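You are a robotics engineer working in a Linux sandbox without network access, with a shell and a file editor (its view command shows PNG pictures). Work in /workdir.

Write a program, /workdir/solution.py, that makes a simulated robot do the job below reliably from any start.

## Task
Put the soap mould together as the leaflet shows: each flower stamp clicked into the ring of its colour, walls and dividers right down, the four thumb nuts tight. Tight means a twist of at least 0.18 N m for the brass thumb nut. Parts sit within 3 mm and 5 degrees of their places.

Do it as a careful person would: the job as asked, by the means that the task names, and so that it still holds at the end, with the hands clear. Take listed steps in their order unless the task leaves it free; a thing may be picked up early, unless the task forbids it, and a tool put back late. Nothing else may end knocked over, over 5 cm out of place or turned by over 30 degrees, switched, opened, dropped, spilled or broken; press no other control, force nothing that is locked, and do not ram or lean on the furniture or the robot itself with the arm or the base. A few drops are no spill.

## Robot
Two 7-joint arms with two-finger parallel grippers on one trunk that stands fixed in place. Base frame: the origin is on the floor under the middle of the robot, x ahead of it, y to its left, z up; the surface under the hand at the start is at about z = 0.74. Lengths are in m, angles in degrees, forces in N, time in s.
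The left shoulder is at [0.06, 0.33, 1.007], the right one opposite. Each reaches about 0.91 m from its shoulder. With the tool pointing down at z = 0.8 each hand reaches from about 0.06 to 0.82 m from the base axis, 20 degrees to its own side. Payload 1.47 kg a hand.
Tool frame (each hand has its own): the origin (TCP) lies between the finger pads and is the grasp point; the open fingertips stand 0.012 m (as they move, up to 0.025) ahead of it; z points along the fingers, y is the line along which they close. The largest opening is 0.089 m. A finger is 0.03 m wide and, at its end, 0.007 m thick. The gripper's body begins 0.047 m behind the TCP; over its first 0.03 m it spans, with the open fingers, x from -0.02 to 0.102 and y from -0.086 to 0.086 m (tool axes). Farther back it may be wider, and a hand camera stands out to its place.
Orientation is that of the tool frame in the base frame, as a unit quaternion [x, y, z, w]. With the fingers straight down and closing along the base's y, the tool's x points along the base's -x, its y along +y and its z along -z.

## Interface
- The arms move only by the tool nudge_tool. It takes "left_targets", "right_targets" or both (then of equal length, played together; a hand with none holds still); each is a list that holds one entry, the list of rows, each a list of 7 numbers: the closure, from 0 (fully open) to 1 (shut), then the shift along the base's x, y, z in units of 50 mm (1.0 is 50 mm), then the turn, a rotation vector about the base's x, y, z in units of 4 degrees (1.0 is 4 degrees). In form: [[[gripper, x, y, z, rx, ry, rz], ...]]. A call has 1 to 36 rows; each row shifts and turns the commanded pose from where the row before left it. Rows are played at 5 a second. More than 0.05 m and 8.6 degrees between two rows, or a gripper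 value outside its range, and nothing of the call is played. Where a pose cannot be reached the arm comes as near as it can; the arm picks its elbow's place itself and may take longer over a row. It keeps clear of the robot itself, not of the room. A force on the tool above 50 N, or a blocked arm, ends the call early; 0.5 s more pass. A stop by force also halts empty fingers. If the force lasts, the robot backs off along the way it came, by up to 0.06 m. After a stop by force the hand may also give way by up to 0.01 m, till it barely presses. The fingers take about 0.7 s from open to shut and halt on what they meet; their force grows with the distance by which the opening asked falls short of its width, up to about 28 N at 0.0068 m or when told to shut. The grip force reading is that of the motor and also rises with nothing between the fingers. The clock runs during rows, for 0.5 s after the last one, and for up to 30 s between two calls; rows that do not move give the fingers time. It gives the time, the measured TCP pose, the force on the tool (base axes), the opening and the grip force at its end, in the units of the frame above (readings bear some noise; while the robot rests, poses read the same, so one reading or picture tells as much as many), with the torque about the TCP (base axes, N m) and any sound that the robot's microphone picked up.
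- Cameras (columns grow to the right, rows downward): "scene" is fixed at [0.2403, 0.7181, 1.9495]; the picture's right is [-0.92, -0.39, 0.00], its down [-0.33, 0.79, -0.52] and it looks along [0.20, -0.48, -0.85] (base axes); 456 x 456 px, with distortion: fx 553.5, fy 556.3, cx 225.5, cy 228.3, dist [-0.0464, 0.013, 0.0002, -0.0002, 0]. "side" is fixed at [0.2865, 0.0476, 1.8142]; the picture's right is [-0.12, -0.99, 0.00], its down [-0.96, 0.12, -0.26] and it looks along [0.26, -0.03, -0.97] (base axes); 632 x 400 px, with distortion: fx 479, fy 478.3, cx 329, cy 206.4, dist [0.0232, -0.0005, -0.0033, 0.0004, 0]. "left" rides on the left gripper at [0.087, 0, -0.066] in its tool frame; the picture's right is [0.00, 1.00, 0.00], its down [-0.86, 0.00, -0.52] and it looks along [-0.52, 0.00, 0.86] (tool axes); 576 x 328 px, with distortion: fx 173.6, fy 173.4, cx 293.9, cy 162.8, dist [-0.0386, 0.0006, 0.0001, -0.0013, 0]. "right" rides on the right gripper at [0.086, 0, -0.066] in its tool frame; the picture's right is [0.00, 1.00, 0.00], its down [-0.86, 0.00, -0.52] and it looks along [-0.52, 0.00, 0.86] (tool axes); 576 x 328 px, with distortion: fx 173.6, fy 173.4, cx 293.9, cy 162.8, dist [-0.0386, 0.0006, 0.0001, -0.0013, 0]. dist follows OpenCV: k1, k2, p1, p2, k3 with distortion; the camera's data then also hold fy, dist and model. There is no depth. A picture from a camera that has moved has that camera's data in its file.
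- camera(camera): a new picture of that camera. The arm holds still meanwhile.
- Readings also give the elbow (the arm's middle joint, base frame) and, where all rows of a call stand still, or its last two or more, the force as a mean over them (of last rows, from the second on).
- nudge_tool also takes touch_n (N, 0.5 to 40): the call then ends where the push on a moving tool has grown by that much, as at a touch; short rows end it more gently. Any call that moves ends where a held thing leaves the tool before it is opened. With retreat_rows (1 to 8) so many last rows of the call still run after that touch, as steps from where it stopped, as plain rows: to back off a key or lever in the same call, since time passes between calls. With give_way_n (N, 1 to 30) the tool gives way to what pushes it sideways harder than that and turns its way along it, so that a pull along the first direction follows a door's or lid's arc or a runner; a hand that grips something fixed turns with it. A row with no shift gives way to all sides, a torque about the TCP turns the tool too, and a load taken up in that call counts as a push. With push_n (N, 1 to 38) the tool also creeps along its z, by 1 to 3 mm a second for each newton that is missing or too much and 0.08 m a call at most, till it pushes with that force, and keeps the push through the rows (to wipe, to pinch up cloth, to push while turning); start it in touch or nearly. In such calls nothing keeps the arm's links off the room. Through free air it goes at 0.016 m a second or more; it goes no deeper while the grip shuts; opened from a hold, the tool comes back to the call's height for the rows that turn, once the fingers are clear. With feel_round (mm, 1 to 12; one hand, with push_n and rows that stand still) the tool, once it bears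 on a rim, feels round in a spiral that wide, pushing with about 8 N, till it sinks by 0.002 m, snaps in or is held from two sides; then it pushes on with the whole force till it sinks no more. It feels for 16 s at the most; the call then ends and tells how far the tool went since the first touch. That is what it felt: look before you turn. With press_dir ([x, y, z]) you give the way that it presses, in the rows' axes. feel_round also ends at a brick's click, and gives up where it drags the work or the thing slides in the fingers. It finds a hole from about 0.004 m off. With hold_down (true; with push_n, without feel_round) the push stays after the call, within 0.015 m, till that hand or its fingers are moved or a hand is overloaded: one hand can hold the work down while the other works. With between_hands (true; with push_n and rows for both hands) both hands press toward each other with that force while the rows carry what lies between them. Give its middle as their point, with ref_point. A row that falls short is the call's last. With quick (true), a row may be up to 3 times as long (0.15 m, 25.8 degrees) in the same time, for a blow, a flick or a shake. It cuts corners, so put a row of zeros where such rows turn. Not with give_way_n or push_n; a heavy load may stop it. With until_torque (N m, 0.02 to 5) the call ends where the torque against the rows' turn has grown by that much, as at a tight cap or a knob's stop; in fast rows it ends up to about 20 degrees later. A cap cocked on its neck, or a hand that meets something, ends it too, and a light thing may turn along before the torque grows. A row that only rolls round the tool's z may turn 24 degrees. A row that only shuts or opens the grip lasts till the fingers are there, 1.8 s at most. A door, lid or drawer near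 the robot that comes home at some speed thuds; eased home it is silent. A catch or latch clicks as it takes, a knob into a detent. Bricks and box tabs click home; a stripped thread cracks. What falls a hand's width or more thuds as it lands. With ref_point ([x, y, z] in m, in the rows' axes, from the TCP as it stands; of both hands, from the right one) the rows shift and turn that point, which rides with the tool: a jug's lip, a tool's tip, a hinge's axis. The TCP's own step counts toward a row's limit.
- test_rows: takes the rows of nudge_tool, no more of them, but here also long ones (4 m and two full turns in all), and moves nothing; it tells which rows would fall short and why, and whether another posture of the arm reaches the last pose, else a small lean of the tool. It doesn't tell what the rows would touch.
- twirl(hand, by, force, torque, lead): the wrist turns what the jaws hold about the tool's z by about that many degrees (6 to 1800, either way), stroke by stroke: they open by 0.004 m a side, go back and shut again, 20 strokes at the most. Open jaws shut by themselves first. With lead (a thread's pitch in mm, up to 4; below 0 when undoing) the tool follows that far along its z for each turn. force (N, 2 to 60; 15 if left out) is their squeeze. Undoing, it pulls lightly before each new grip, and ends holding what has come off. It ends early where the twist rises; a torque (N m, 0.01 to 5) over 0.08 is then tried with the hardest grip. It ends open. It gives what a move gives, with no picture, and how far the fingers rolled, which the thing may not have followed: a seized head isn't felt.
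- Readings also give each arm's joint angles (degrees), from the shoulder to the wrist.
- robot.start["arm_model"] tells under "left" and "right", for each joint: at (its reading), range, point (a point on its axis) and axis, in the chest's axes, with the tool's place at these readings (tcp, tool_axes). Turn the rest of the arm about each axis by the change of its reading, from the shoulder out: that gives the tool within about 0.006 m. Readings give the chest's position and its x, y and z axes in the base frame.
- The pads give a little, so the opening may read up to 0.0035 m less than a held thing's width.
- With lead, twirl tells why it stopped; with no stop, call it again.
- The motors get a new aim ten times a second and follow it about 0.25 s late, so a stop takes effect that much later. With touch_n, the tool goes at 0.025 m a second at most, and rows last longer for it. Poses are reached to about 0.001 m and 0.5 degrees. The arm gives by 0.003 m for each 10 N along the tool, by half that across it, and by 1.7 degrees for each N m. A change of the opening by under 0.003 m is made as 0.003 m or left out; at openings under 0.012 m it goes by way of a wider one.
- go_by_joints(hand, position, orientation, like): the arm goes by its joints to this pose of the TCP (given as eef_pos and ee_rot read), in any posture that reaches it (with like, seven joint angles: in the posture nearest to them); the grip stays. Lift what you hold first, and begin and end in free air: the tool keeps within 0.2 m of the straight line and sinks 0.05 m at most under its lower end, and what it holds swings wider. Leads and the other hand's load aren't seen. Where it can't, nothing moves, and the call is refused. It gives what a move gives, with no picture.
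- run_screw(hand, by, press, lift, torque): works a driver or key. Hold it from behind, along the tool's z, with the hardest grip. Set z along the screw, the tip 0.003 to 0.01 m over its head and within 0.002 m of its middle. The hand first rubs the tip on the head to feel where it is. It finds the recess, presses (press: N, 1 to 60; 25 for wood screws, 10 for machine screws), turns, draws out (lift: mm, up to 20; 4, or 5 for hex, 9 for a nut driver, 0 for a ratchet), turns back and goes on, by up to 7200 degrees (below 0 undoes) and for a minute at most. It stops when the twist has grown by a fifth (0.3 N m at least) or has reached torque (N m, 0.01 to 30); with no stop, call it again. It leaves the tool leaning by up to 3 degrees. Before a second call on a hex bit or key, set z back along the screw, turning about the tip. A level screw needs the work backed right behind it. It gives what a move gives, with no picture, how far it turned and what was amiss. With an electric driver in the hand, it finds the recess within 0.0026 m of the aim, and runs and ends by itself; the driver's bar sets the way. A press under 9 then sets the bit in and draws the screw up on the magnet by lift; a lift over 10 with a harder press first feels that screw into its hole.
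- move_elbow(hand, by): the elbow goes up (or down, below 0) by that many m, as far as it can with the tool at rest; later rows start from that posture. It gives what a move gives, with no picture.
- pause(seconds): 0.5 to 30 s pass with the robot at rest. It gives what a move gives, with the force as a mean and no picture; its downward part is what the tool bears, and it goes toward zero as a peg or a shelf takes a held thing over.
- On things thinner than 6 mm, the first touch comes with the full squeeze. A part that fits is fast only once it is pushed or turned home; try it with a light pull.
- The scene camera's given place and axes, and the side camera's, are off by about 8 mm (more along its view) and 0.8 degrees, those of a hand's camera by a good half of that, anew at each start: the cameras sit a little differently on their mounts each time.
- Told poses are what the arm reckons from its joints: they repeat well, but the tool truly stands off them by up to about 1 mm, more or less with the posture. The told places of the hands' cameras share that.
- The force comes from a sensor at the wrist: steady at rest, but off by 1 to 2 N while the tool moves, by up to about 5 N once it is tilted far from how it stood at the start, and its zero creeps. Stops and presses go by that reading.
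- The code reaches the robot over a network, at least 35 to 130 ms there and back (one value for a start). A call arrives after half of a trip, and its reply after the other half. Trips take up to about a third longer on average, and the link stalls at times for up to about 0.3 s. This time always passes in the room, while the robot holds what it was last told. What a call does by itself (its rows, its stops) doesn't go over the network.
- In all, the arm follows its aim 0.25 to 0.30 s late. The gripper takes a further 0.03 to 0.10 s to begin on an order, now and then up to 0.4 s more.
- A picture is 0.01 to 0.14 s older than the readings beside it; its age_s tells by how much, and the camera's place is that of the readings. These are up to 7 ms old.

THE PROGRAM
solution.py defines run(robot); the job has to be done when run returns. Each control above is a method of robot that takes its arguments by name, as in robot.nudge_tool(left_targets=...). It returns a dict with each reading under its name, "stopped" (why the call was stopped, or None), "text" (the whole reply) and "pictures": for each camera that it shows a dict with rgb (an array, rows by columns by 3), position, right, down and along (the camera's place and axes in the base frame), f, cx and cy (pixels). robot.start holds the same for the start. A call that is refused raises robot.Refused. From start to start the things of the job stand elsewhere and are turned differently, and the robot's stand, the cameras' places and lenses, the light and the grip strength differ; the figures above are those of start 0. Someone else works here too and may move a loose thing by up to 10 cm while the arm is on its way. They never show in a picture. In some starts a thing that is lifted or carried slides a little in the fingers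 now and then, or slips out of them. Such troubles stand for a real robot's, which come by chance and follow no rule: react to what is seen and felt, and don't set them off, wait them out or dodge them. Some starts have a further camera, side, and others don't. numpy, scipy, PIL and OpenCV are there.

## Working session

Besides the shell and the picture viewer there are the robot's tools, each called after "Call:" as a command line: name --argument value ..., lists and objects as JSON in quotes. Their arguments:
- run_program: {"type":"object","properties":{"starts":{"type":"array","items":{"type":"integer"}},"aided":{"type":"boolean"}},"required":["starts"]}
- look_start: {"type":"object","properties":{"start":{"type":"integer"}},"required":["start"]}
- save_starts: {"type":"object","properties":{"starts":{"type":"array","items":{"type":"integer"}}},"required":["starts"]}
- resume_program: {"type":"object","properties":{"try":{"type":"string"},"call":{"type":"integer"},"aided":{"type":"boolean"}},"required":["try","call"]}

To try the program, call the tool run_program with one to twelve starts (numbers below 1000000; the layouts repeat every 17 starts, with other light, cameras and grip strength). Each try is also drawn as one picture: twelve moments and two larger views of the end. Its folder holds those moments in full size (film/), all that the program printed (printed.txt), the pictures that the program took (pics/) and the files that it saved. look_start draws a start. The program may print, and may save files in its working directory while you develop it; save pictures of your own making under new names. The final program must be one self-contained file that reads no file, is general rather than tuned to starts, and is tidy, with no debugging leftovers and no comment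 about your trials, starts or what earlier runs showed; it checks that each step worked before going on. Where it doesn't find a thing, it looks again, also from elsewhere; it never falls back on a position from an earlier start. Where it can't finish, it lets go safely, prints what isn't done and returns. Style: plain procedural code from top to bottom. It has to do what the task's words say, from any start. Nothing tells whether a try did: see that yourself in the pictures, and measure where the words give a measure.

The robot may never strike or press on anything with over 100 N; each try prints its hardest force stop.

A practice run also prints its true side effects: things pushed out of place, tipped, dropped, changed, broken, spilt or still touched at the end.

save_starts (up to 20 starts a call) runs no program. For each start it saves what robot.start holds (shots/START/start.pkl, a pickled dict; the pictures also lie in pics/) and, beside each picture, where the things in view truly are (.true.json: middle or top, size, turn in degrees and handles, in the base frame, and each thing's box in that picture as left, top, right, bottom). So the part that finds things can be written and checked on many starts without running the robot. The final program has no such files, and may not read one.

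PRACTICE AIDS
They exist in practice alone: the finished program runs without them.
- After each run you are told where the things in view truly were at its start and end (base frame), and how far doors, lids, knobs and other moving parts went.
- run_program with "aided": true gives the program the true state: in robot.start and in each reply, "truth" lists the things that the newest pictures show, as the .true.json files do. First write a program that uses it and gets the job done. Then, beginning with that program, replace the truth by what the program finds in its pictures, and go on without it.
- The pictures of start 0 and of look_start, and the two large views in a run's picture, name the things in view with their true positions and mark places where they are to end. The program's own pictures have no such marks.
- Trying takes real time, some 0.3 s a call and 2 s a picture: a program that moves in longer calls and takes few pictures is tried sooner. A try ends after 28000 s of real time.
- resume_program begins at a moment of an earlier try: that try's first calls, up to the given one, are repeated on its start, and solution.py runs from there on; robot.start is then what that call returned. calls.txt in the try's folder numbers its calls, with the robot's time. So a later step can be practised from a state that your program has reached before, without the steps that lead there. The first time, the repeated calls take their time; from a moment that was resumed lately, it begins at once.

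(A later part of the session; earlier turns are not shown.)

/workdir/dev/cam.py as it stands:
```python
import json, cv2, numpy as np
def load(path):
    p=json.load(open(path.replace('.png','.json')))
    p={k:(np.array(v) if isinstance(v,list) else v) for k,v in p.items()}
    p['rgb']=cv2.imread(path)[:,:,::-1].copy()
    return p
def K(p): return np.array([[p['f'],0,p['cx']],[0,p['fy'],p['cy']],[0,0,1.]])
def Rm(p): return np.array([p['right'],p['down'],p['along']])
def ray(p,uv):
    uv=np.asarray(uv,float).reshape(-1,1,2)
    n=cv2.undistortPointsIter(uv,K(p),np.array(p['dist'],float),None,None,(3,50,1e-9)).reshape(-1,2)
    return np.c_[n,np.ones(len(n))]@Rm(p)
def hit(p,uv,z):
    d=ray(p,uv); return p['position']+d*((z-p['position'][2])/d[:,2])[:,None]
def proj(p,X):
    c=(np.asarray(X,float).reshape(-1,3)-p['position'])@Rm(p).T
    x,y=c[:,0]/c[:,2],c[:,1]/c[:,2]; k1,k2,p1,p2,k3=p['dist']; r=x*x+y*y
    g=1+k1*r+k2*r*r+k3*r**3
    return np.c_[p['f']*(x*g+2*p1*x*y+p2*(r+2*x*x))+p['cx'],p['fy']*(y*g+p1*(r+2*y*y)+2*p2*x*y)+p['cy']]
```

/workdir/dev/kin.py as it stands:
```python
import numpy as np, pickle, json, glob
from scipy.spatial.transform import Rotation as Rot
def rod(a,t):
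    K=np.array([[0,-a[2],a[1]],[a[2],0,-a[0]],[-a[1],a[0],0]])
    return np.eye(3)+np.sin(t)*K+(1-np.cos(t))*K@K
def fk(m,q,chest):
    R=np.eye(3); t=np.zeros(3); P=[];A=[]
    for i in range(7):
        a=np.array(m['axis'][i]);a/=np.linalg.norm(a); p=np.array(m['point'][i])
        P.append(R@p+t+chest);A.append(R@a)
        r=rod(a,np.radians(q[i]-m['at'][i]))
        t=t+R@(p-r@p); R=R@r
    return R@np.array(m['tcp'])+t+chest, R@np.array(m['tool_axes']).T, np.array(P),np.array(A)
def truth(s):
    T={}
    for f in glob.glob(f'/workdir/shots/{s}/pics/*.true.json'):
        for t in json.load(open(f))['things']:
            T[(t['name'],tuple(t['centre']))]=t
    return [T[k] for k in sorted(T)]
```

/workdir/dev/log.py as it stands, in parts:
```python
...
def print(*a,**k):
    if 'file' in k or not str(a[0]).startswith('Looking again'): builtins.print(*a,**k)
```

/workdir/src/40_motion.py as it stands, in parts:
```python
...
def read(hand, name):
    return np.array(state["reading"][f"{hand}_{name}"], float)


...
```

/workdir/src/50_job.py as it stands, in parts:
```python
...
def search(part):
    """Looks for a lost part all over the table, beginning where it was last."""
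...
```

```bash
cd /workdir; cat src/40_motion.py; cat dev/log.py; cat dev/ed.py; cat dev/show.sh
```

```text
# ---------------------------------------------------------------- moving the arms

def call(name, **arguments):
    try:
        reply = getattr(state["robot"], name)(**arguments)
    except state["robot"].Refused as refusal:
        raise Trouble(f"{name} was refused: {refusal}")
    if "left_eef_pos" in reply:
        state["reading"] = reply
    state["snapped"] |= "snap" in str(reply.get("heard"))
    return reply


def read(hand, name):
    return np.array(state["reading"][f"{hand}_{name}"], float)


def tool(hand):
    T = np.eye(4)
    T[:3, :3] = Rotation.from_quat(read(hand, "ee_rot")).as_matrix()
    T[:3, 3] = read(hand, "eef_pos")
    return T


def look(hand):
    return make_shot(hand, call("camera", camera=hand)["pictures"][hand])


def route(start, goal, step, turn=None):
    """Poses from start to goal, with a rest there."""
    turn = wrap(yaw_of(goal) - yaw_of(start)) if turn is None else turn
    shift = (goal - start)[:3, 3]
    first, last = (untwist(inv(untilted(T)) @ T) for T in (start, goal))
    count = int(max(1, np.ceil(norm(shift) / step), np.ceil(np.hypot(turn, np.degrees(norm(last - first))) / 8)))
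    return [tool_pose(*(start[:3, 3] + k * shift), yaw_of(start) + k * turn) @ twist(first + k * (last - first))
            for k in np.arange(1, count + 1) / count] + [goal]


def winding(hand, goal):
    """How far the tool turns to goal, the way round that keeps the wrist's last joint off its ends."""
    start = state["aim"][hand]
    now = bearing(hand, start) + 180 + SIDE[hand] * read(hand, "joint angles")[6]
    return bearing(hand, goal) + (yaw_of(goal) - bearing(hand, goal)) % 360 - now - wrap(yaw_of(start) - now)


def play(hand, poses, **options):
    """Sends the tool through these poses; tells why it stopped short, if it did."""
    for i in range(0, len(poses), 36):
        rows = []
        for T in poses[i:i + 36]:
            aim = state["aim"][hand]
            turn = Rotation.from_matrix(T[:3, :3] @ aim[:3, :3].T).as_rotvec(degrees=True)
            rows.append([float(v) for v in (state["closure"][hand], *(T - aim)[:3, 3] / 0.05, *turn / 4)])
            state["aim"][hand] = T
        reply = call("nudge_tool", **{f"{hand}_targets": [rows]}, **options)
        if reply["stopped"] or "out of reach" in reply["text"]:
            state["aim"][hand] = tool(hand)
            return reply["stopped"] or "out of reach"


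def move(hand, poses, **options):
    """A run through free air, as far out as the arm reaches."""
    poses = [drawn_in(hand, T) for T in poses]
    for _ in range(2):
        stopped = play(hand, poses, **options)
        state["aim"][hand] = tool(hand)
        miss = norm((tool(hand) - poses[-1])[:3, 3])
        if stopped or miss > 0.025:
            raise Trouble(f"the {hand} arm did not get to its place ({stopped})")
        if miss < 0.0015:
            break
        poses = route(tool(hand), poses[-1], 0.01)


def rise(hand, by):
    """Goes up, along the pads."""
    start = state["aim"][hand]
    move(hand, route(start, pose(*by * way_in(start)) @ start, 0.015))


def way_round(hand, start, goal):
    """Two points by which a nut gets from start to goal, away from the table's edge and the mould's cavities."""
    spots = [start[:3, 3], goal[:3, 3]]
    for x, y in product(np.arange(0.34, 0.72, 0.04), np.arange(-0.2, 0.55, 0.05) * SIDE[hand]):
        if stretch(hand, tool_pose(x, y, goal[2, 3], 0)) < EASY_REACH:
            spots.append((x, y, goal[2, 3]))
    ways = np.array([(spots[0], b, c, spots[1]) for b, c in product(spots, spots)])
    legs = np.diff(ways, axis=1)
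    points = ways[:, :3] + np.linspace(0.03, 0.97, 16)[:, None, None, None] * legs
    outside = (np.abs(apply(inv(state["board"]["pose"]), points)[..., :2]) - (0.13, 0.11)).max(3)
    high = outside < 0.06
    risk = 0.1 + 0.1 * high + (outside < -0.01) + np.exp(-inland(points) / np.where(high, 0.1, 0.03))
    return ways[(risk.mean(0) * norm(legs, axis=2)).sum(1).argmin(), 1:3, :2]


def skim(poses, points, bodies):
    """The same way, but no higher than these points of the tool need to clear the table and the bodies."""
    heights = []
    for T in poses:
        below = apply(raised(T, -0.005), points)
        while below[:, 2].min() > TABLE + 0.018 and gap(below, bodies) > 0.015 and not near_leaflet(below):
            T, below = raised(T, -0.005), below - (0, 0, 0.005)
        heights.append(T[2, 3])
    low = [at_height(T, z) for T, z in zip(poses, maximum_filter1d(heights, 3))]
    return low[:1] + [T for a, b in zip(low, low[1:]) for T in route(a, b, 0.022)[:-1]]


def travel(hand, goal):
    """Goes to goal over all that is on the table, and turns, with the tool upright, short of the leaflet.

    A part that could roll away is carried low.
    """
    start, part, points = state["aim"][hand], state["load"][hand], gripper_points(0)
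    kind, step = part and part["kind"], 0.04
    if part:
        points = np.vstack([gripper_points(part["way"]["thick"]), outline(dict(part, pose=part["held"]))])
        step = 0.02 if kind in ROUND else 0.03
    a, d = (raised(T, max(0, CLEAR_Z - min(apply(U, points)[:, 2].min() for U in (T, untilted(T)))))
            for T in (start, goal))
    via = way_round(hand, a, d) if kind == "nut" else [(min(T[0, 3], TURN_X), T[1, 3]) for T in (a, d)]
    b, c = (tool_pose(x, y, T[2, 3], yaw_of(T)) for T, (x, y) in zip((a, d), via))
    poses = [a] + route(a, b, step)[:-1] + route(b, c, step, winding(hand, goal))[:-1] + route(c, d, step)[:-1]
    if kind in ROUND and max(a[2, 2], d[2, 2]) < -0.95 and not state["lost"]:
        poses = skim(poses, points, others(part, within=2))
    move(hand, route(start, poses[0], 0.02) + poses[1:] + poses[-1:] + route(poses[-1], goal, 0.02))


def feel_to(hand, goal):
    """Goes straight to goal, slowly, and stops at a touch."""
    move(hand, route(state["aim"][hand], goal, 0.005), touch_n=6)


def set_posture(hand, goal):
    """Goes to goal by the joints, with the elbow up."""
    wound = (yaw_of(goal) - bearing(hand, goal)) % 360
    like = [-SIDE[hand] * bearing(hand, goal), 0, 0, 110, 0, 70, SIDE[hand] * (wound - 180)]
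    call("go_by_joints", hand=hand, position=goal[:3, 3].tolist(), like=[float(q) for q in like],
         orientation=Rotation.from_matrix(goal[:3, :3]).as_quat().tolist())
    state["aim"][hand] = tool(hand)


def rest_pose(hand):
    return tool_pose(0.42, 0.42 * SIDE[hand], 1.04, 270 * SIDE[hand])


def park(hand):
    if norm((tool(hand) - rest_pose(hand))[:3, 3]) > 0.03:
        travel(hand, rest_pose(hand))


def use(hand):
    """Takes the other arm out of the way, and brings this one's elbow back up if it has swung round."""
    park(OTHER[hand])
    state["busy"] = hand
    if abs(read(hand, "joint angles")[0]) > 85:
        park(hand)
        set_posture(hand, rest_pose(hand))


def settle(hand, goal):
    """Corrects the aim till the tool reads goal; a small hop gets each correction past the arm's dead band."""
    for _ in range(4):
        miss = untwist(inv(tool(hand)) @ goal)
        if norm(miss[:2]) < 0.0003 and abs(miss[2]) < 0.0007 and np.degrees(norm(miss[3:])) < 0.2:
            break
        aim = state["aim"][hand] @ twist(miss)
        stopped = play(hand, route(state["aim"][hand], raised(aim, 0.003), 0.01)[:-1] + [aim] * 2)
        if stopped:
            raise Trouble(f"the {hand} arm did not get to its place ({stopped})")


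def set_opening(hand, width):
    state["closure"][hand] = float(np.clip(1 - width / WIDEST, 0, 1))
    play(hand, [state["aim"][hand]] * 2)


def bear_down(hand, force, floor):
    """Sinks in small steps, giving way sideways, till the tool bears with this force, is at floor or hears a snap."""
    zero, state["snapped"] = read(hand, "wrist_force"), False
    inward = (SHOULDER[hand] - tool(hand)[:3, 3])[:2]
    for _ in range(80):
        push = read(hand, "wrist_force") - zero
        if push[2] > force or tool(hand)[2, 3] < floor or state["snapped"]:
            break
        step = np.clip((force - push[2]) * 0.0004, 0.0012, 0.004)
        aside = 0.0003 * push[:2] * (norm(push[:2]) > 1.2)
        if push[2] > 3:  # under a load the arm would wander outward
            aside += 0.35 * step * inward / norm(inward)
        if play(hand, [pose(*aside, -step) @ state["aim"][hand]]):
            break
    play(hand, route(state["aim"][hand], tool(hand), 0.01))
    state["aim"][hand] = tool(hand)




# ================= dev logging
import pickle, time, traceback
np.set_printoptions(precision=1,suppress=True,linewidth=250)
N=[0]; SKIP_TWIRL=False
def mm(T): return untwist(T)*([1000]*3+[57.296]*3)
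def P(T): return '(%.1f %.1f %.1f y%.1f)'%(*(T[:3,3]*1000),yaw_of(T))
def note(*a): print('#%d t%.0f'%(N[0],state['reading']['t']),*a,flush=True,file=open('log.txt','a'))
def extra(r):
    return ' / '.join(l for l in r['text'].split('\n') if not l.startswith(('left_','right_','t:','chest','pictures','left joints','right joints'))).replace('; the commanded pose now lies on the row\'s line, as far along as the tool got','')[:400]
def hook(name):
    def deco(f):
        old=globals()[name]; globals()[name]=lambda *a,**k: f(old,*a,**k)
    return deco
TRACE=[]
@hook('call')
def _(old,name,**k):
    N[0]+=1; r=old(name,**k); e=extra(r) if name!='camera' else ''
    h=state['busy'] or 'left'
    if e: note('   !',name,P(tool(h)),'o%.1f'%(read(h,'opening')*1000),e)
    TRACE.append((tool(h)[2,3]*1000,*read(h,'wrist_force')))
    return r
SH=[]
@hook('agreement')
def _(old,shots,b):
    r=old(shots,b); SH.append((b['kind'],r)); return r
@hook('measure')
def _(old,shots,b,reaches=(5,3,2)):
    T=b['pose']; SH.clear(); r=old(shots,b,reaches)
    if len(reaches)==4 or len(shots)==6 and r<.8: note('   measure',b['kind'],mm(inv(T)@b['pose'])[[0,1,2,5]],*['%.2f/%d'%x for _,x in SH])
    return r
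@hook('measure_mould')
def _(old,shots,groups=()):
    T=state['board']['pose']; Ts=[g[0][0]['pose'] for g in groups]; r=old(shots,groups)
    note('   mould',mm(inv(T)@state['board']['pose'])[[0,1,2,5]],'%.2f'%r,*['| %s %s %.2f/%d'%(g[0][0]['kind'],mm(inv(t)@g[0][0]['pose']),*agreement(shots,g[0][0])) for g,t in zip(groups,Ts)])
    return r
@hook('calibrate')
def _(old,h,shots):
    r=old(h,shots); note('calibrate',h,'%.2f'%r,mm(state['mount'][h]),P(state['board']['pose'])); return r
@hook('survey')
def _(old):
    t=time.process_time(); old(); note('survey cpu%.0f'%(time.process_time()-t),state['rings'][::2],*['%s %.0f,%.0f,%.0f;'%(b['kind'],*b['pose'][:2,3]*1000,yaw_of(b['pose'])) for b in state['bodies']],'LOST',[b['kind'] for b in state['lost']])
@hook('bear_down')
def _(old,h,force,floor):
    TRACE.clear(); z=read(h,'wrist_force'); old(h,force,floor); T=np.array(TRACE); T[:,1:]-=z
    note('   bear',force,'floor%.1f'%(floor*1000),'end',P(tool(h)),'side%.1f'%norm(T[:,1:3],axis=1).max(),'n%d'%len(T),' '.join('%.1f:%.0f'%(a,d) for a,b,c,d in T[-9:]))
def saver():
    pickle.dump({k:v for k,v in state.items() if k not in('robot','reading','shapes')},open('state%d.pkl'%N[0],'wb'))
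def Q(p): return '%s %s @%s %s'%(p['kind'],p.get('colour','')[:3],np.rint(centre(p)*1000).astype(int),np.rint(attitude(p['pose'])).astype(int))
def W(w):
    T=inv(w['held']); return '%s c%.1f g%s tilt%.0f o%.0f'%(w['hand'],w['cost'],P(w['grip']),np.degrees(np.arccos(np.clip(-w['grip'][2,2],-1,1))),w['opening']*1000)+(' <= '+W(w['first']) if 'first' in w else '')
@hook('fit_part')
def _(old,part,way,place):
    note('== FIT',Q(part),'->',P(state['board']['pose']@place),W(way)); return old(part,way,place)
@hook('shift_part')
def _(old,part,way,spot):
    note('== SHIFT',Q(part),'->',Q(dict(part,pose=spot)),W(way)); return old(part,way,spot)
@hook('step')
def _(old):
    saver(); return old()
@hook('shift_board')
def _(old,goal):
    note('== BOARD',P(state['board']['pose']),'->',P(goal)); old(goal); note('   board at',P(state['board']['pose']))
@hook('spans')
def _(old,h,t):
    r=old(h,t)
    if not r: note('   NOT HELD o%.1f'%(read(h,'opening')*1000))
    return r
@hook('seek')
def _(old,shots,part,around):
    t=time.process_time(); r=old(shots,part,around); note('   seek',r,Q(part),'%.2f/%d'%agreement(shots,part),'cpu%.0f'%(time.process_time()-t)); return r
@hook('look_round')
def _(old,point):
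    r=old(point); note('== ROUND',np.rint(np.array(point[:2])*1000)); keep('round',6,point=point); return r
@hook('fit_load')
def _(old,shots,h):
    p=state['load'][h]
    try: return old(shots,h)
    finally:
        d=mm(inv(tool(h))@p['pose']@inv(p['way']['held'])); a=agreement(shots,p); note('   load',d,'%.2f/%d'%a)
        if a[0]<.65 or abs(d).max()>2.5: keep('load',len(shots))
@hook('set_posture')
def _(old,h,g):
    q=read(h,'joint angles')[0]
    if abs(q)>85 and N[0]>3: note('== POSTURE',h,q)
    return old(h,g)
@hook('put_back')
def _(old,h):
    note('== PUT BACK',h); return old(h)
@hook('hand_over')
def _(old,part,way):
    note('== HAND OVER'); saver(); return old(part,way)
_init=Trouble.__init__
def _t(self,*a): _init(self,*a); note('TROUBLE',a[0].split(';')[0].replace('arm did not get to its place ',''),[f.name for f in traceback.extract_stack()[4:-1] if f.name not in('_','<lambda>')][-5:]); keep('trouble',3)
Trouble.__init__=_t
PICS={}
@hook('make_shot')
def _(old,h,p):
    PICS[N[0]]=(h,dict(p,rgb=cv2.imencode('.png',np.asarray(p['rgb']))[1]),float(read(h,'opening')),tool(h))
    for k in sorted(PICS)[:-30]: del PICS[k]
    return old(h,p)
def keep(tag,count,**more):
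    pickle.dump(dict(pics=[PICS[k] for k in sorted(PICS)[-count:]],state={k:v for k,v in state.items() if k not in('robot','shapes','reading')},
                     reading={k:v for k,v in state['reading'].items() if k!='pictures'},**more),open('%s%d.pkl'%(tag,N[0]),'wb'))
import builtins
def print(*a,**k):
    if 'file' in k or not str(a[0]).startswith('Looking again'): builtins.print(*a,**k)
import re
def sub(f,a,b,n=1):
    f='/workdir/'+('src/' if f[0].isdigit() else '')+f; s=open(f).read(); assert a in s,(f,a); open(f,'w').write(s.replace(a,b,n))
def func(name,new):
    import glob
    for f in sorted(glob.glob('/workdir/src/*.py')):
        s=open(f).read(); m=re.search(r'^def %s\(.*?(?=^def |^@cache|^# -----|\Z)'%name,s,re.S|re.M)
        if m:
            tail='\n\n\n' if m.end()<len(s) or not f.endswith('job.py') else '\n'
            open(f,'w').write(s[:m.start()]+(new.strip('\n')+tail if new else '')+s[m.end():]); return
    raise KeyError(name)
def show(*names):
    import glob
    s=''.join(open(f).read() for f in sorted(glob.glob('/workdir/src/*.py')))
    for name in names: print(re.search(r'^def %s\(.*?(?=^def |^@cache|^# -----|\Z)'%name,s,re.S|re.M).group(0).rstrip()+'\n')
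if __name__=='__main__':
    import sys; show(*sys.argv[1:])
#!/bin/sh
# show.sh RUN : the main lines of each try's log
for d in /workdir/runs/$1*; do echo "##### $d"; grep -E "${2:-== (SHIFT|BOARD|PUT|HAND|DROP)|TROUBLE|seek|LOST \['}" $d/log.txt | sed 's/survey.*LOST/LOST/' | cut -c1-${3:-210}; tail -1 $d/printed.txt | cut -c1-200; done
```

```bash
cd /workdir; grep -n "FIT nut" -A14 runs/029_start197/log.txt | cut -c1-230 | head -90
```

```text
170:#731 t1145 == FIT nut yel @[390 169 748] [0 0 0] -> (497.3 231.2 818.3 y-7.3) left c0.1 g(0.0 0.0 29.0 y120.0) tilt0 o49
171-#735 t1156    measure nut [ 0.5 -0.2  0.3  0. ] 0.67/52
172-#737 t1160    measure nut [ 0.2 -0.1  0.3  0. ] 0.73/98
173-#740 t1165    mould [-0.3  1.3 -0.4 -0.1] 0.81
174-#740 t1165    load [-0.   0.9 -0.1  0.   0.  -0. ] 0.89/36
175-#740 t1165    mould [0. 0. 0. 0.] 0.81 | nut [ 0. -0.  0.  0. -0.  0.] 0.89/36
176-#753 t1178    bear 3 floor850.8 end (496.3 231.7 853.7 y112.4) side2.8 n9 860.2:0 858.8:-0 857.8:0 856.6:0 855.7:0 853.7:-0 853.7:1 853.7:3 853.7:0
177-#754 t1240    ! twirl (496.3 231.2 849.2 y12.6) o40.9 fingers rolled: 1000.0 / strokes: 7
178-#755 t1299    ! twirl (495.9 231.5 846.1 y11.9) o40.3 fingers rolled: 900.0 / strokes: 6
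179-#756 t1332    ! twirl (497.3 231.2 844.9 y164.3) o39.7 fingers rolled: 259.0 / strokes: 4 / stopped: the twist at the wrist rose to the torque asked for
180-#758 t1334    mould [ 0.6 -0.2  0.1  0.2] 0.73 | nut [ 0.2 -0.2 -0.8  0.  -0.   0. ] 0.82/51
181:#758 t1334 == FIT nut yel @[ 433 -301  748] [0 0 0] -> (414.5 31.8 818.1 y-7.2) right c0.0 g(0.0 0.0 29.0 y165.0) tilt0 o49
182-#762 t1346    measure nut [0.6 0.1 0.2 0. ] 0.79/52
183-#764 t1349    measure nut [ 0.4 -0.1  0.6  0. ] 0.86/98
184-#766 t1355    ! nudge_tool (437.2 -59.5 814.9 y158.1) o0.0 stopped in row 17 (right hand): the held thing left the tool; the commanded pose is now the measured one
185-#766 t1355 TROUBLE the right (stopped in row 17 (right hand): the held thing left the tool ['advance', 'fit_part', 'insert', 'travel', 'move']
186-#766 t1355    NOT HELD o0.0
187-#767 t1356    NOT HELD o0.0
188-#767 t1356    NOT HELD o0.0
189-#780 t1387    mould [-0.1  0.1 -0.2  0. ] 0.72
190-#794 t1418 == ROUND [438. -60.]
191-#794 t1418    measure nut [0.5 0.2 0.3 0. ] 0.16/252
192-#794 t1418    seek True nut yel @[ 450 -108  748] [74  0  0] 0.93/264 cpu5
193:#794 t1418 == FIT nut yel @[ 450 -108  748] [74  0  0] -> (414.3 31.3 817.9 y67.8) right c0.0 g(0.0 0.0 29.0 y90.0) tilt0 o49
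194-#797 t1433    measure nut [-0.  -0.3  0.1 -0. ] 0.79/52
195-#799 t1436    measure nut [-0.  -0.3  0.5  0. ] 0.83/99
196-#802 t1442    mould [-0.1  0.6 -0.4 -0.2] 0.69
197-#802 t1442    load [ 1.6  0.2 -1.6  0.  -0.   0. ] 0.94/33
198-#802 t1442    mould [ 0.1  0.2 -0.1 -0. ] 0.71 | nut [-0.  -0.3  0.3 -0.  -0.   0. ] 0.94/33
199-#807 t1448    mould [-0.1 -0.1  0.1  0. ] 0.76
200-#807 t1448    load [ 2.2 -0.  -2.   0.1 -0.  -0. ] 0.91/33
201-#807 t1448    mould [ 0. -0.  0.  0.] 0.76 | nut [ 0.  -0.1  0.1 -0.  -0.   0. ] 0.91/33
202-#817 t1458    bear 3 floor848.3 end (410.1 32.3 855.4 y157.7) side1.6 n6 858.2:0 857.0:-0 855.6:-0 855.2:2 855.2:4 855.4:1
203-#818 t1494    ! twirl (410.3 34.1 856.0 y-152.9) o0.0 fingers rolled: 310.0 / strokes: 3 / stopped: the grip shut on nothing
204-#818 t1494 TROUBLE the nut did not come tight (the grip shut on nothing) ['assemble', 'step', 'advance', 'fit_part', 'tighten']
205-#832 t1528    mould [-0.1  0.1  0.3  0. ] 0.70
206-#845 t1554 == ROUND [413.  32.]
207-#845 t1554    measure nut [ 1.7  1.5 -0.   0. ] 0.29/262
--
210:#860 t1594 == FIT nut yel @[ 444 -376  748] [0 0 0] -> (576.5 -35.1 817.8 y-7.1) right c0.0 g(0.0 0.0 29.0 y-150.0) tilt0 o49
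211-#863 t1602    measure nut [ 0.4  0.3  0.2 -0. ] 0.77/52
212-#865 t1605    measure nut [0.1 0.2 0.1 0. ] 0.83/99
213-#868 t1614    mould [ 0.6 -0.6 -0.1 -0.2] 0.74
214-#868 t1614    load [ 1.4 -0.  -0.7  0.1 -0.   0. ] 0.92/36
215-#868 t1614    mould [ 0. -0. -0. -0.] 0.76 | nut [0.1 0.1 0.1 0.  0.  0. ] 0.92/36
216-#879 t1625    bear 3 floor849.8 end (575.2 -35.5 855.3 y-157.4) side2.0 n7 859.3:0 857.8:-0 856.7:0 855.3:-0 855.3:2 855.3:4 855.3:1
217-#880 t1688    ! twirl (577.3 -35.2 851.1 y22.4) o39.7 fingers rolled: 1080.0 / strokes: 7
218-#881 t1747    ! twirl (576.5 -34.9 849.2 y21.9) o39.7 fingers rolled: 900.0 / strokes: 6
219-#882 t1779    ! twirl (577.2 -35.2 848.3 y-168.6) o39.7 fingers rolled: 183.0 / strokes: 4 / stopped: the twist at the wrist rose to the torque asked for
220-#884 t1781    mould [-0.7  0.2 -0.1 -0. ] 0.75 | nut [ 0.2 -0.1  0.2  0.   0.  -0. ] 0.78/50
221-#884 t1781 == SHIFT nut yel @[ 360 -106  748] [ 136    0 -180] -> nut yel @[ 420 -100  752] [-74   0 -90] right c7.7 g(0.0 0.0 -14.4 y-30.0) tilt160 o49
222-#887 t1792    measure nut [ 0.5 -0.1  0.  -0. ] 0.73/60
223-#889 t1795    measure nut [-0.   0.3  0.3  0. ] 0.71/132
224-#905 t1819    bear 4 floor742.5 end (397.7 -106.5 762.2 y-164.0) side1.2 n13 770.4:0 768.5:0 766.7:0 765.8:0 763.5:0 762.4:0 762.2:3 762.1:8 762.2:1
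--
235:#959 t1928 == FIT nut yel @[ 424 -103  748] [-26   0   0] -> (414.4 30.9 817.6 y-7.3) right c0.0 g(0.0 0.0 29.0 y120.0) tilt0 o49
236-#964 t1945    measure nut [ 0.   0.8  0.1 -0. ] 0.74/50
237-#966 t1948    measure nut [ 0.1 -0.3  0.3 -0. ] 0.80/96
238-#969 t1954    mould [-0.3  0.6 -0.2  0. ] 0.72
239-#969 t1954    load [ 1.   0.2 -1.6  0.   0.   0. ] 0.89/36
240-#969 t1954    mould [0. 0. 0. 0.] 0.72 | nut [ 0.1 -0.3  0.2 -0.  -0.1  0. ] 0.89/35
241-#981 t1966    bear 3 floor848.5 end (414.0 31.7 853.1 y112.7) side1.8 n8 858.1:0 856.8:0 855.3:0 854.5:-0 853.1:0 853.1:3 853.1:5 853.1:1
242-#982 t2025    ! twirl (414.2 30.2 849.7 y82.1) o39.7 fingers rolled: 930.0 / strokes: 6
243-#983 t2085    ! twirl (413.0 30.5 846.2 y71.4) o39.7 fingers rolled: 910.0 / strokes: 6
244-#984 t2119    ! twirl (413.6 30.7 845.6 y156.8) o39.7 fingers rolled: 310.0 / strokes: 4 / stopped: the twist at the wrist rose to the torque asked for
245-#986 t2121    mould [-0.7  1.1 -0.2 -0.3] 0.78 | nut [ 0.  -0.1  0.8  0.  -0.  -0. ] 0.79/52
246-#986 t2121 == SHIFT nut yel @[458 247 748] [0 0 0] -> nut yel @[440 260 748] [0 0 0] left c3.8 g(-8.7 5.0 29.0 y-30.0) tilt0 o49
247-#990 t2133    measure nut [ 0.8  0.5  0.  -0. ] 0.80/44
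248-#992 t2136    measure nut [ 0.2 -0.  -0.1 -0. ] 0.92/86
249-#1006 t2151    bear 4 floor759.0 end (431.2 264.9 769.4 y-30.0) side2.9 n12 777.8:0 776.3:0 774.8:0 773.4:0 772.0:0 770.3:0 769.4:2 769.4:8 769.4:1
--
251:#1009 t2154 == FIT nut yel @[440 260 748] [0 0 0] -> (656.5 163.7 817.1 y-22.5) left c1.9 g(0.0 0.0 29.0 y-45.0) tilt0 o49
252-#1012 t2159    measure nut [-0.1  0.   0.1 -0. ] 0.79/52
253-#1014 t2162    measure nut [0.  0.2 0.2 0. ] 0.81/97
254-#1017 t2169    mould [ 1.5 -1.2  1.3  0.1] 0.71
255-#1017 t2169    load [ 1.   0.2 -1.   0.  -0.   0. ] 0.89/35
256-#1017 t2169    mould [-0.  0.  0.  0.] 0.72 | nut [-0.2  0.2  0.2 -0.   0.   0. ] 0.89/35
257-#1030 t2182    bear 3 floor850.2 end (657.9 163.7 853.6 y-67.2) side1.2 n9 859.9:-0 858.5:-0 857.3:0 855.8:0 854.4:-0 853.6:-1 853.6:2 853.6:5 853.6:1
258-#1031 t2246    ! twirl (657.9 164.6 849.9 y-17.5) o39.7 fingers rolled: 1210.0 / strokes: 7
259-#1032 t2306    ! twirl (658.9 163.5 846.9 y-17.9) o39.7 fingers rolled: 900.0 / strokes: 6
260-#1033 t2328    ! twirl (658.3 164.2 846.6 y164.9) o39.7 fingers rolled: 41.0 / strokes: 2 / stopped: the twist at the wrist rose to the torque asked for
261-#1035 t2330    mould [-0.8 -1.   0.2 -0.1] 0.80 | nut [ 0.3 -1.7 -0.7 -0.  -0.  -0. ] 0.77/52
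```

```bash
cd /workdir; for d in runs/028* runs/029*; do echo $d; awk '/== FIT/{k=($5=="nut")} k&&/bear 3/{print}' $d/log.txt | sed -E 's/.*floor([0-9.]+) end \(([-0-9. ]+) y.*side([0-9.]+).*/\1 \2 \3/' | awk '{printf "%.1f(%s) ", $4-($1+5), $5}'; echo; done
```

```text
runs/028_start170
-1.4(1.6) -1.2(2.1) -1.2(2.8) -0.5(1.6) 
runs/028_start171
-1.2(1.4) -0.8(1.8) 0.4(2.1) 0.1(2.1) 
runs/028_start172
-0.7(1.7) -1.1(1.9) -0.4(2.0) -0.8(1.9) 
runs/028_start173
-1.0(1.7) -0.2(1.7) -1.3(2.6) -1.0(3.2) 
runs/028_start174
-0.9(1.1) -1.1(1.1) -1.0(1.9) 
runs/028_start175
-0.9(1.6) -0.9(3.0) -1.1(3.1) -1.4(4.7) 
runs/028_start176
0.2(2.5) -0.2(1.5) -0.7(1.9) -0.6(2.2) 
runs/028_start177
-0.5(2.5) -1.3(1.8) 0.2(4.3) -1.8(2.0) 
runs/028_start178
0.5(3.2) -1.9(2.6) -2.2(2.3) -1.9(2.6) 
runs/028_start179
-0.8(4.1) 4.9(3.2) -0.2(1.9) 1.6(2.6) 1.3(2.1) 
runs/028_start180
-2.3(3.1) -1.7(2.8) -1.5(1.4) -2.0(3.1) 
runs/028_start181
-1.6(1.8) -1.5(0.9) -0.5(2.1) -1.6(1.7) 
runs/029_start182
-1.1(3.0) 0.3(1.5) 0.0(1.0) -1.5(1.6) 
runs/029_start183
-0.3(2.8) -1.6(1.5) -0.3(1.0) 0.1(3.0) 
runs/029_start184
-0.8(2.8) -1.5(3.2) -0.2(2.7) -1.2(3.7) 
runs/029_start185
-0.1(3.3) -1.6(1.4) -1.3(1.9) -0.4(1.5) 
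runs/029_start186
0.1(2.7) 0.6(2.0) -2.1(3.5) -0.8(1.2) 
runs/029_start187
-0.1(2.1) -1.1(2.1) 1.1(2.3) 1.5(2.6) 
runs/029_start190
0.4(3.3) -0.9(1.6) -0.2(3.1) -0.6(2.8) 
runs/029_start192
-1.3(2.1) 0.8(2.4) -1.0(1.9) -1.3(2.8) 
runs/029_start193
-0.5(1.9) -0.6(1.7) 0.4(2.2) -0.8(1.8) 
runs/029_start194
-1.8(2.2) -1.5(1.6) -0.2(2.1) -0.5(1.5) 
runs/029_start196
-0.5(1.9) -0.8(2.9) 0.1(2.2) 0.3(2.3) 
runs/029_start197
-2.1(2.8) 2.1(1.6) 0.5(2.0) -0.4(1.8) -1.6(1.2) 
```

```bash
cd /workdir; cat > dev/t_slide.py <<'E'
import glob,re,sys
import numpy as np
kind=sys.argv[1]
for d in sorted(glob.glob('/workdir/runs/02[5-9]*')+glob.glob('/workdir/runs/03*')):
    try: L=open(d+'/log.txt').read().split('\n')
    except: continue
    k=None; out=[]
    for l in L:
        m=re.search(r'== (FIT|SHIFT) (\w+)',l)
        if m:
            k=m.group(2)==kind and m.group(1)=='FIT'
            if k: out.append('| '+('L' if ' left ' in l else 'R'))
        m=re.search(r'load \[([^\]]*)\]',l)
        if m and k:
            v=[float(x) for x in m.group(1).split()]; out.append('%.1f,%.1f,%.1f'%tuple(v[:3]))
    print(d[-12:],*out)
E
python3 dev/t_slide.py nut | cut -c1-230
```

```text
025_start121
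025_start122
025_start124
026_start122 | L | L | L | L | L | L | R | R 0.3,0.1,-0.9 | L | L | L | L | L | L | L | L | L
027_start136 | R | R 0.2,0.4,-1.1 | R | R 1.2,0.1,-0.6
027_start137 | R | R | R 0.4,-0.0,-0.5 | L | R 1.3,0.2,2.2
027_start140
027_start141 | L
027_start142
027_start143 | L | L 0.7,0.3,-1.6 | L | L -1.3,0.5,-0.3
027_start144
027_start145 | L | L 0.5,0.3,0.0 | L | L -0.1,0.4,-1.0
027_start148
027_start149 | R | R 0.6,0.1,-1.2 | R | R 0.6,0.1,-1.2
027_start150 | L | L 0.4,0.7,-0.0 | L | L
027_start151
028_start170 | R 0.4,-0.1,-0.8 | R 0.3,-0.1,-0.3 | R 0.5,0.5,0.4 | L 0.6,0.4,-0.4
028_start171 | R 0.2,0.3,-0.9 | R 0.3,0.2,-0.5 | L 1.0,0.1,-1.7 | R | R 1.1,0.5,-1.1
028_start172 | R 0.5,0.1,-1.4 | L -0.6,0.0,-0.3 | R 1.3,0.4,-0.5 | R 0.9,0.3,-1.3
028_start173 | L -0.4,-0.0,-0.1 | R 1.1,0.3,-1.2 | R 0.6,0.3,-1.1 | R 0.3,0.1,0.1
028_start174 | L | L 1.0,0.0,-0.1 | R 0.1,0.0,-0.2 | R 1.5,-0.2,-2.1
028_start175 | L 1.0,0.1,-1.1 | L 1.0,0.3,-1.2 | R -0.1,-0.1,-0.9 | R 0.1,-0.2,-0.4
028_start176 | L 1.0,0.3,-0.3 | L 0.5,0.5,-2.0 | R 0.4,0.6,-1.2 | R -0.4,0.4,-0.5
028_start177 | L 0.5,0.6,-0.6 | L 0.4,0.3,-1.0 | R 0.6,-0.2,-0.7 | R -0.0,-0.2,-0.6
028_start178 | L 0.7,-0.1,-1.5 | R -0.2,-0.1,-0.3 | R -0.0,-0.3,-0.1 | R -1.3,-0.2,-0.2
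028_start179 | R -0.3,-0.1,-0.8 | L 1.2,0.0,-0.2 2.7,0.1,3.9 | R 0.4,0.6,-1.1 | L 1.2,0.3,-0.4 | R 0.9,0.6,-2.6
028_start180 | R -0.4,0.2,-0.8 | R -0.2,0.8,0.3 | L 0.4,0.1,-1.7 | L -0.1,0.3,-0.9
028_start181 | R 0.5,0.2,-0.1 | R 1.5,0.2,-0.5 | R 0.7,-0.1,-1.7 | L 0.5,0.3,-1.0
029_start182 | L 0.0,0.5,-0.7 | L 0.5,0.4,-0.7 | R | R 0.7,0.1,-0.9 | R -0.3,0.4,0.3
029_start183 | R 0.9,0.0,-0.9 | R 1.5,-0.1,-0.4 | R 0.5,-0.2,-1.1 | L 0.5,0.1,-0.9
029_start184 | L -0.7,0.3,-1.0 | L -0.4,0.2,-0.6 | R 1.4,0.3,-1.1 2.4,0.2,-1.8 | R 0.6,0.6,-0.6 | R 0.7,0.4,-1.4
029_start185 | R 0.7,-0.2,-0.3 | R 0.4,-0.1,-0.9 | R 0.2,-0.3,-1.2 | L 0.8,0.3,-1.1
029_start186 | L 0.0,-0.3,-0.6 | L 1.2,0.3,-0.4 | R 0.1,-0.0,0.2 | R -0.5,0.1,-0.8
029_start187 | R 0.2,-0.1,-1.0 | R 0.3,0.4,0.2 | R 0.7,-0.2,-1.1 | L 0.7,0.1,-0.9
029_start190 | R 1.1,0.1,-0.3 | R 0.2,0.4,-1.0 | R 0.7,0.4,-1.3 | L 0.6,0.5,-1.0
029_start192 | R 0.2,0.1,-1.1 | L 0.1,0.5,0.1 | L | R 1.3,0.4,-0.9 | R 0.7,0.2,-0.3
029_start193 | R 1.0,0.3,-0.3 | L 1.9,0.6,-2.1 | L 0.5,0.8,-1.0 | R 0.5,0.6,-0.6 | R -0.3,0.4,0.5
029_start194 | L 1.2,0.6,-1.0 | L 0.7,0.3,-0.3 | R 0.5,0.5,-0.8 | R 0.8,0.2,-0.9
029_start196 | R 0.2,0.4,-1.0 | L 1.3,0.7,-1.1 | R 1.0,0.1,-0.4 | R 1.5,0.2,-1.6
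029_start197 | L -0.0,0.9,-0.1 | R | R 1.6,0.2,-1.6 2.2,-0.0,-2.0 | R 1.4,-0.0,-0.7 | R 1.0,0.2,-1.6 | L 1.0,0.2,-1.0
```

```bash
cd /workdir; for k in stamp side end long cross bar; do echo "=== $k"; python3 dev/t_slide.py $k | grep -E "02[89]_" | python3 -c "
import sys,re
for l in sys.stdin:
    h,*ps=l.strip().split('|')
    ps=[p for p in ps if any(abs(float(v))>2.0 for v in re.findall(r'-?\d+\.\d',p))]
    if ps: print(h,'|'.join(ps))
"; done
```

```text
=== stamp
028_start173   R 0.5,0.1,-2.1 
=== side
028_start179   L 0.4,0.3,2.7
028_start180   L -0.3,0.2,7.0
029_start182   L -0.1,0.2,5.4
029_start194   L -0.4,0.1,4.0
029_start197   L 0.6,0.7,4.1 | L 0.2,0.8,7.0
=== end
028_start171   L 1.2,-0.2,5.2
028_start172   R 1.2,0.1,6.0
028_start180   R -1.4,0.6,4.8
029_start197   R 0.4,0.0,2.9 
=== long
028_start171   L 2.7,-0.1,-0.7 3.4,-0.2,2.0
028_start175   L 2.6,0.5,-1.9
028_start177   L 2.8,0.5,3.4
028_start180   L 2.2,0.9,-2.1 3.3,0.0,-1.5 | L -0.4,0.3,4.6
028_start181   L -1.0,0.2,-3.1
029_start184   L -7.4,0.2,-1.0 -2.8,0.3,-0.8 -3.1,0.1,-0.6
029_start186   L -2.4,0.4,-0.8
029_start193   L 2.3,0.7,-0.1
029_start194   L -0.2,0.4,-2.2
029_start197   L -1.0,1.4,2.2 -1.8,0.9,3.4 | L 2.2,0.7,-0.3
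=== cross
028_start172   L 0.3,0.2,-2.3 
028_start174   L -2.9,0.3,2.3 
028_start177   L -8.0,0.0,-0.2 
029_start185   L -11.0,-0.2,-0.3 
029_start194   L -9.8,0.1,-1.7 
029_start197   L -0.2,0.7,-2.2
=== bar
028_start173   R 0.2,0.2,2.9
029_start192   R 1.7,0.2,2.2 1.7,0.3,2.6
```

```bash
cd /workdir; ls runs/029_start197 | head -50; ls runs/029_start197/pics | sed -n 1,400p | tr '\n' ' '; cat dev/v.py; ls dev
```

```text
calls.txt
film
film.png
load282.pkl
load326.pkl
load370.pkl
load483.pkl
load574.pkl
load580.pkl
log.txt
pics
printed.txt
round523.pkl
round794.pkl
round845.pkl
round860.pkl
round921.pkl
round959.pkl
solution.py
state1009.pkl
state1035.pkl
state130.pkl
state163.pkl
state197.pkl
state232.pkl
state270.pkl
state312.pkl
state357.pkl
state395.pkl
state434.pkl
state45.pkl
state523.pkl
state562.pkl
state605.pkl
state638.pkl
state64.pkl
state669.pkl
state693.pkl
state731.pkl
state758.pkl
state794.pkl
state860.pkl
state884.pkl
state921.pkl
state959.pkl
state98.pkl
state986.pkl
trouble483.pkl
trouble766.pkl
trouble818.pkl
000_left.json 000_left.png 000_right.json 000_right.png 000_scene.json 000_scene.png 000_side.json 000_side.png 007_left.json 007_left.png 010_left.json 010_left.png 012_left.json 012_left.png 015_left.json 015_left.png 017_left.json 017_left.png 022_right.json 022_right.png 025_right.json 025_right.png 027_right.json 027_right.png 030_right.json 030_right.png 032_right.json 032_right.png 036_right.json 036_right.png 039_right.json 039_right.png 042_right.json 042_right.png 044_right.json 044_right.png 051_left.json 051_left.png 054_left.json 054_left.png 057_left.json 057_left.png 059_left.json 059_left.png 063_left.json 063_left.png 068_right.json 068_right.png 082_left.json 082_left.png 083_right.json 083_right.png 089_left.json 089_left.png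 091_left.json 091_left.png 095_left.json 095_left.png 1012_right.json 1012_right.png 1014_right.json 1014_right.png 1016_right.json 1016_right.png 1018_right.json 1018_right.png 1020_right.json 1020_right.png 1022_right.json 1022_right.png 1027_right.json 1027_right.png 1029_right.json 1029_right.png 1032_right.json 1032_right.png 1050_right.json 1050_right.png 1055_left.json 1055_left.png 1057_left.json 1057_left.png 1074_left.json 1074_left.png 1077_left.json 1077_left.png 1079_left.json 1079_left.png 1082_left.json 1082_left.png 1101_left.json 1101_left.png 121_left.json 121_left.png 127_right.json 127_right.png 130_right.json 130_right.png 133_right.json 133_right.png 157_right.json 157_right.png 160_right.json 160_right.png 162_right.json 162_right.png 166_right.json 166_right.png 192_right.json 192_right.png 196_right.json 196_right.png 198_right.json 198_right.png 201_right.json 201_right.png 229_right.json 229_right.png 234_left.json 234_left.png 236_left.json 236_left.png 239_left.json 239_left.png 266_left.json 266_left.png 272_right.json 272_right.png 274_right.json 274_right.png 277_right.json 277_right.png 307_right.json 307_right.png 311_left.json 311_left.png 313_left.json 313_left.png 319_right.json 319_right.png 320_left.json 320_left.png 350_right.json 350_right.png 351_left.json 351_left.png 356_left.json 356_left.png 359_left.json 359_left.png 365_right.json 365_right.png 366_left.json 366_left.png 397_right.json 397_right.png 398_left.json 398_left.png 403_right.json 403_right.png 405_right.json 405_right.png 411_left.json 411_left.png 412_right.json 412_right.png 437_left.json 437_left.png 438_right.json 438_right.png 444_left.json 444_left.png 446_left.json 446_left.png 452_right.json 452_right.png 453_left.json 453_left.png 477_right.json 477_right.png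 478_left.json 478_left.png 483_left.json 483_left.png 485_left.json 485_left.png 491_right.json 491_right.png 492_left.json 492_left.png 528_right.json 528_right.png 529_left.json 529_left.png 550_left.json 550_left.png 552_left.json 552_left.png 554_left.json 554_left.png 557_left.json 557_left.png 561_left.json 561_left.png 563_left.json 563_left.png 565_left.json 565_left.png 567_left.json 567_left.png 569_left.json 569_left.png 571_left.json 571_left.png 576_left.json 576_left.png 579_left.json 579_left.png 584_right.json 584_right.png 585_left.json 585_left.png 610_right.json 610_right.png 611_left.json 611_left.png 616_left.json 616_left.png 618_left.json 618_left.png 623_right.json 623_right.png 624_left.json 624_left.png 629_right.json 629_right.png 630_left.json 630_left.png 654_right.json 654_right.png 655_left.json 655_left.png 660_left.json 660_left.png 662_left.json 662_left.png 667_right.json 667_right.png 668_left.json 668_left.png 688_right.json 688_right.png 689_left.json 689_left.png 694_right.json 694_right.png 696_right.json 696_right.png 701_left.json 701_left.png 702_right.json 702_right.png 720_left.json 720_left.png 721_right.json 721_right.png 727_right.json 727_right.png 729_right.json 729_right.png 746_right.json 746_right.png 750_left.json 750_left.png 752_left.json 752_left.png 758_right.json 758_right.png 759_left.json 759_left.png 764_right.json 764_right.png 765_left.json 765_left.png 784_right.json 784_right.png 785_left.json 785_left.png 789_left.json 789_left.png 791_left.json 791_left.png 794_left.json 794_left.png 815_left.json 815_left.png 819_right.json 819_right.png 821_right.json 821_right.png 831_left.json 831_left.png 833_left.json 833_left.png 835_left.json 835_left.png 837_left.json 837_left.png 841_right.json 841_right.png 844_right.json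 844_right.png 846_right.json 846_right.png 848_right.json 848_right.png 850_right.json 850_right.png 852_right.json 852_right.png 855_right.json 855_right.png 857_right.json 857_right.png 860_right.json 860_right.png 865_right.json 865_right.png 885_left.json 885_left.png 887_left.json 887_left.png 889_left.json 889_left.png 891_left.json 891_left.png 894_left.json 894_left.png 896_left.json 896_left.png 898_left.json 898_left.png 900_left.json 900_left.png 902_left.json 902_left.png 904_left.json 904_left.png 910_right.json 910_right.png 912_right.json 912_right.png 914_right.json 914_right.png 916_right.json 916_right.png 918_right.json 918_right.png 920_right.json 920_right.png 923_right.json 923_right.png 925_right.json 925_right.png 928_right.json 928_right.png 946_right.json 946_right.png 949_right.json 949_right.png 951_right.json 951_right.png 973_right.json 973_right.png 975_right.json 975_right.png 977_right.json 977_right.png 979_right.json 979_right.png 981_right.json 981_right.png 983_right.json 983_right.png 987_right.json 987_right.png 989_right.json 989_right.png from lib import *
# v.py pkl [indices] [scale]
d,sh=unpack('/workdir/runs/'+sys.argv[1]); idx=eval(sys.argv[2]) if len(sys.argv)>2 else range(len(sh)); sc=int(sys.argv[3]) if len(sys.argv)>3 else 2
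B=state['bodies'] if len(sys.argv)<5 else eval(sys.argv[4])
ims=[draw(sh[i],B,sc) for i in idx]
if sc==1 and len(ims)%2==0: ims=[np.hstack(ims[i:i+2]) for i in range(0,len(ims),2)]
cv2.imwrite('/workdir/dev/v.png',np.vstack(ims))
all.sh
build.sh
cam.py
colstat.py
core.py
crop.py
e1.py
e10.py
e2.py
e3.py
e4.py
e5.py
e6.py
e7.py
e8.py
e9.py
ed.py
geom.py
h2.py
h_dev.py
kin.py
lib.py
log.py
mont.py
o1.txt
o2.txt
ortho.py
resume.py
show.sh
stat1.py
t.py
t1.py
t2.py
t3.py
t4.py
t5.py
t6.py
t7.py
t8.py
t9.py
t_adv.py
t_all.py
t_f2.py
t_f3.py
t_find.py
t_lay.py
t_maps.py
t_model.py
t_nuts.py
t_plan.py
t_review.py
t_seek.py
t_sim.py
t_slide.py
t_stop.py
t_survey.py
t_tiles.py
t_way.py
v.png
v.py
v1.png
x_common.py
x_drop.py
x_inject.py
x_joints.py
x_res.py
```

```bash
cd /workdir; sed -n '1,6p;795,822p' runs/029_start197/calls.txt | cut -c1-200; cat runs/029_start197/pics/865_right.json; cat dev/lib.py; for d in runs/028* runs/029*; do echo -n "$(ls $d | grep -cE '^(load|round|trouble)') "; done
```

```text
1 5.1 s go_by_joints
2 10.2 s go_by_joints
3 11.2 s nudge_tool
4 14.1 s nudge_tool
5 14.2 s camera
6 17.8 s nudge_tool
795 1425.8 s nudge_tool
796 1433.4 s nudge_tool
797 1433.5 s camera
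798 1436.3 s nudge_tool
799 1436.4 s camera
800 1437.9 s nudge_tool
801 1442.1 s nudge_tool
802 1442.2 s camera
803 1444.1 s nudge_tool
804 1445.3 s nudge_tool
805 1446.5 s nudge_tool
806 1447.7 s nudge_tool
807 1447.8 s camera
808 1449.7 s nudge_tool
809 1450.9 s nudge_tool
810 1452.1 s nudge_tool
811 1453.4 s nudge_tool
812 1454.2 s nudge_tool
813 1455.0 s nudge_tool
814 1455.9 s nudge_tool
815 1456.7 s nudge_tool
816 1457.5 s nudge_tool
817 1458.5 s nudge_tool
818 1494.0 s twirl
819 1495.3 s go_by_joints
820 1496.5 s nudge_tool
821 1499.6 s nudge_tool
822 1504.6 s nudge_tool
{"position": [0.4907, 0.0021, 0.9254], "right": [-0.3795, -0.9251, 0.0068], "down": [-0.792, 0.3287, 0.5146], "along": [-0.4783, 0.1899, -0.8574], "f": 173.6, "cx": 293.9, "cy": 162.8, "fy": 173.4, "dist": [-0.0386, 0.0006, 0.0001, -0.0013, 0], "model": "radial", "age_s": 0.026}import glob,pickle,time,sys
src=''.join(open(f).read() for f in sorted(glob.glob('/workdir/src/*.py')))
exec(compile(src,'all_src','exec'))
from kin import truth
np.set_printoptions(precision=2,suppress=True,linewidth=170)
def reset():
    state.update(shapes=make_shapes(),bodies=[],mount={h:np.eye(4) for h in SIDE}); state['table tint']={}
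def mm(T): return untwist(T)*([1000]*3+[57.296]*3)
def draw(s,bodies,sc=3,flip=True):
    im=cv2.resize(s['image'][:,:,::-1].clip(0,255).astype(np.uint8),None,fx=sc,fy=sc,interpolation=cv2.INTER_CUBIC)
    for b in bodies:
        E,uv,n=visible_edges(s,b)
        if not len(uv): continue
        off,g=seek_edges(s,E,uv,n,2)
        for p,o,gg in zip(uv,off,g):
            cv2.circle(im,tuple(np.rint(((p+.5)*sc-.5)*16).astype(int)),14,(255,0,0) if gg<=5 else (0,255,0) if abs(o)<.8 else (0,0,255),-1,cv2.LINE_AA,4)
    return im[::-1,::-1].copy() if flip else im
def tposes(T):
    out=[]
    for t in T:
        x,y,z=t['centre']; a=t['yaw']; n=t['name']
        k='board' if 'board' in n else 'side wall' if 'side' in n else 'end wall' if 'end' in n else 'bar' if 'bar' in n else 'long divider' if 'long div' in n else 'cross divider' if 'cross' in n else 'stamp'
        P=pose(x,y,.76 if k=='board' else t['foot_top_z'][0],a)
        if k=='bar': P=P@pose(yaw=90)
        out.append((k,n,P))
    return out
from cam import load
def survey_shots(s):
    f=glob.glob(f'/workdir/runs/008_start{s}/survey.pkl')
    if f: return [make_shot(h,p) for h,p in pickle.load(open(f[0],'rb'))[0]]
    fs=[f for f in sorted(glob.glob(f'/workdir/runs/017_start{s}/pics/*.png')) if '/000_' not in f][:10]
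    return [make_shot('left' if 'left' in f else 'right',load(f)) for f in fs]
STARTS=list(range(17,28))+[30,31,32,33]
def calibrated(s):
    reset(); shots=survey_shots(s)
    for h in SIDE: learn_table_tint(h,[q for q in shots if q['hand']==h])
    c=candidates(shots,'board','brown',1); b=dict(kind='board',pose=pose(c[0][1],c[0][2],.76,c[0][3])); state['bodies']=[b]; state['board']=b
    fit(shots,[([b],(20,20,.01,.01,.01,5))],(10,10,7,5,3,2,2),['left','right'])
    return shots
def runpics(run):
    d=glob.glob(f'/workdir/runs/{run}')[0]
    calls=[l.split() for l in open(d+'/calls.txt')]
    cams=[int(c[0]) for c in calls if c[3]=='camera']
    fs=sorted([f for f in glob.glob(d+'/pics/*.png') if '/000_' not in f],key=lambda f:int(f.split('/')[-1].split('_')[0]))
    return dict(zip(cams,fs))
def runshot(run,n):
    f=runpics(run)[n]; return make_shot('left' if 'left' in f.split('/')[-1] else 'right',load(f))
def runstate(run,n):
    state.clear(); state.update(pickle.load(open(glob.glob(f'/workdir/runs/{run}')[0]+f'/state{n}.pkl','rb'))); state['shapes']=make_shapes()
def masked(s,bodies,sc=2):
    im=draw(s,bodies,sc,False); m=cv2.resize((~s['clear']).astype(np.uint8),None,fx=sc,fy=sc,interpolation=0)>0; im[m]=im[m]*.7+np.array([60,0,60]); return im[::-1,::-1].copy()
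def unpack(f):
    d=pickle.load(open(f,'rb')); state.clear(); state.update(d['state']); state['shapes']=make_shapes(); state.setdefault('tried',[]); shots=[]
    for h,p,o,T in d['pics']:
        state['reading']={h+'_opening':o,h+'_eef_pos':T[:3,3],h+'_ee_rot':Rotation.from_matrix(T[:3,:3]).as_quat()}
        shots.append(make_shot(h,dict(p,rgb=cv2.imdecode(p['rgb'],1))))
    state['reading']=d['reading']; return d,shots
def plan_view(extra=(),f='/workdir/dev/v.png'):
    im=np.uint8((state['table']>0)[...,None]*np.array([90,120,90])); im=cv2.resize(im,None,fx=1,fy=1)
    for b in state['bodies']:
        cv2.polylines(im,[cv2.convexHull(np.rint((outline(b)[:,:2]-MAP_CORNER)/CELL).astype(np.int32))],True,(255,255,255),1)
    for p in extra: cv2.circle(im,tuple(np.rint((np.array(p[:2])-MAP_CORNER)/CELL).astype(int)),2,(0,0,255),-1)
    cv2.imwrite(f,im.transpose(1,0,2)[::-1,::-1])
def fix_table():
    if 'table' in state and state['table'].dtype==bool: state['table']=CELL*distance_transform_edt(state['table'])
_rs,_up=runstate,unpack
def runstate(*a): _rs(*a); fix_table()
def unpack(f): r=_up(f); fix_table(); return r
1 11 7 3 14 5 3 9 3 8 9 5 3 2 6 4 1 0 3 6 4 7 2 15 
```

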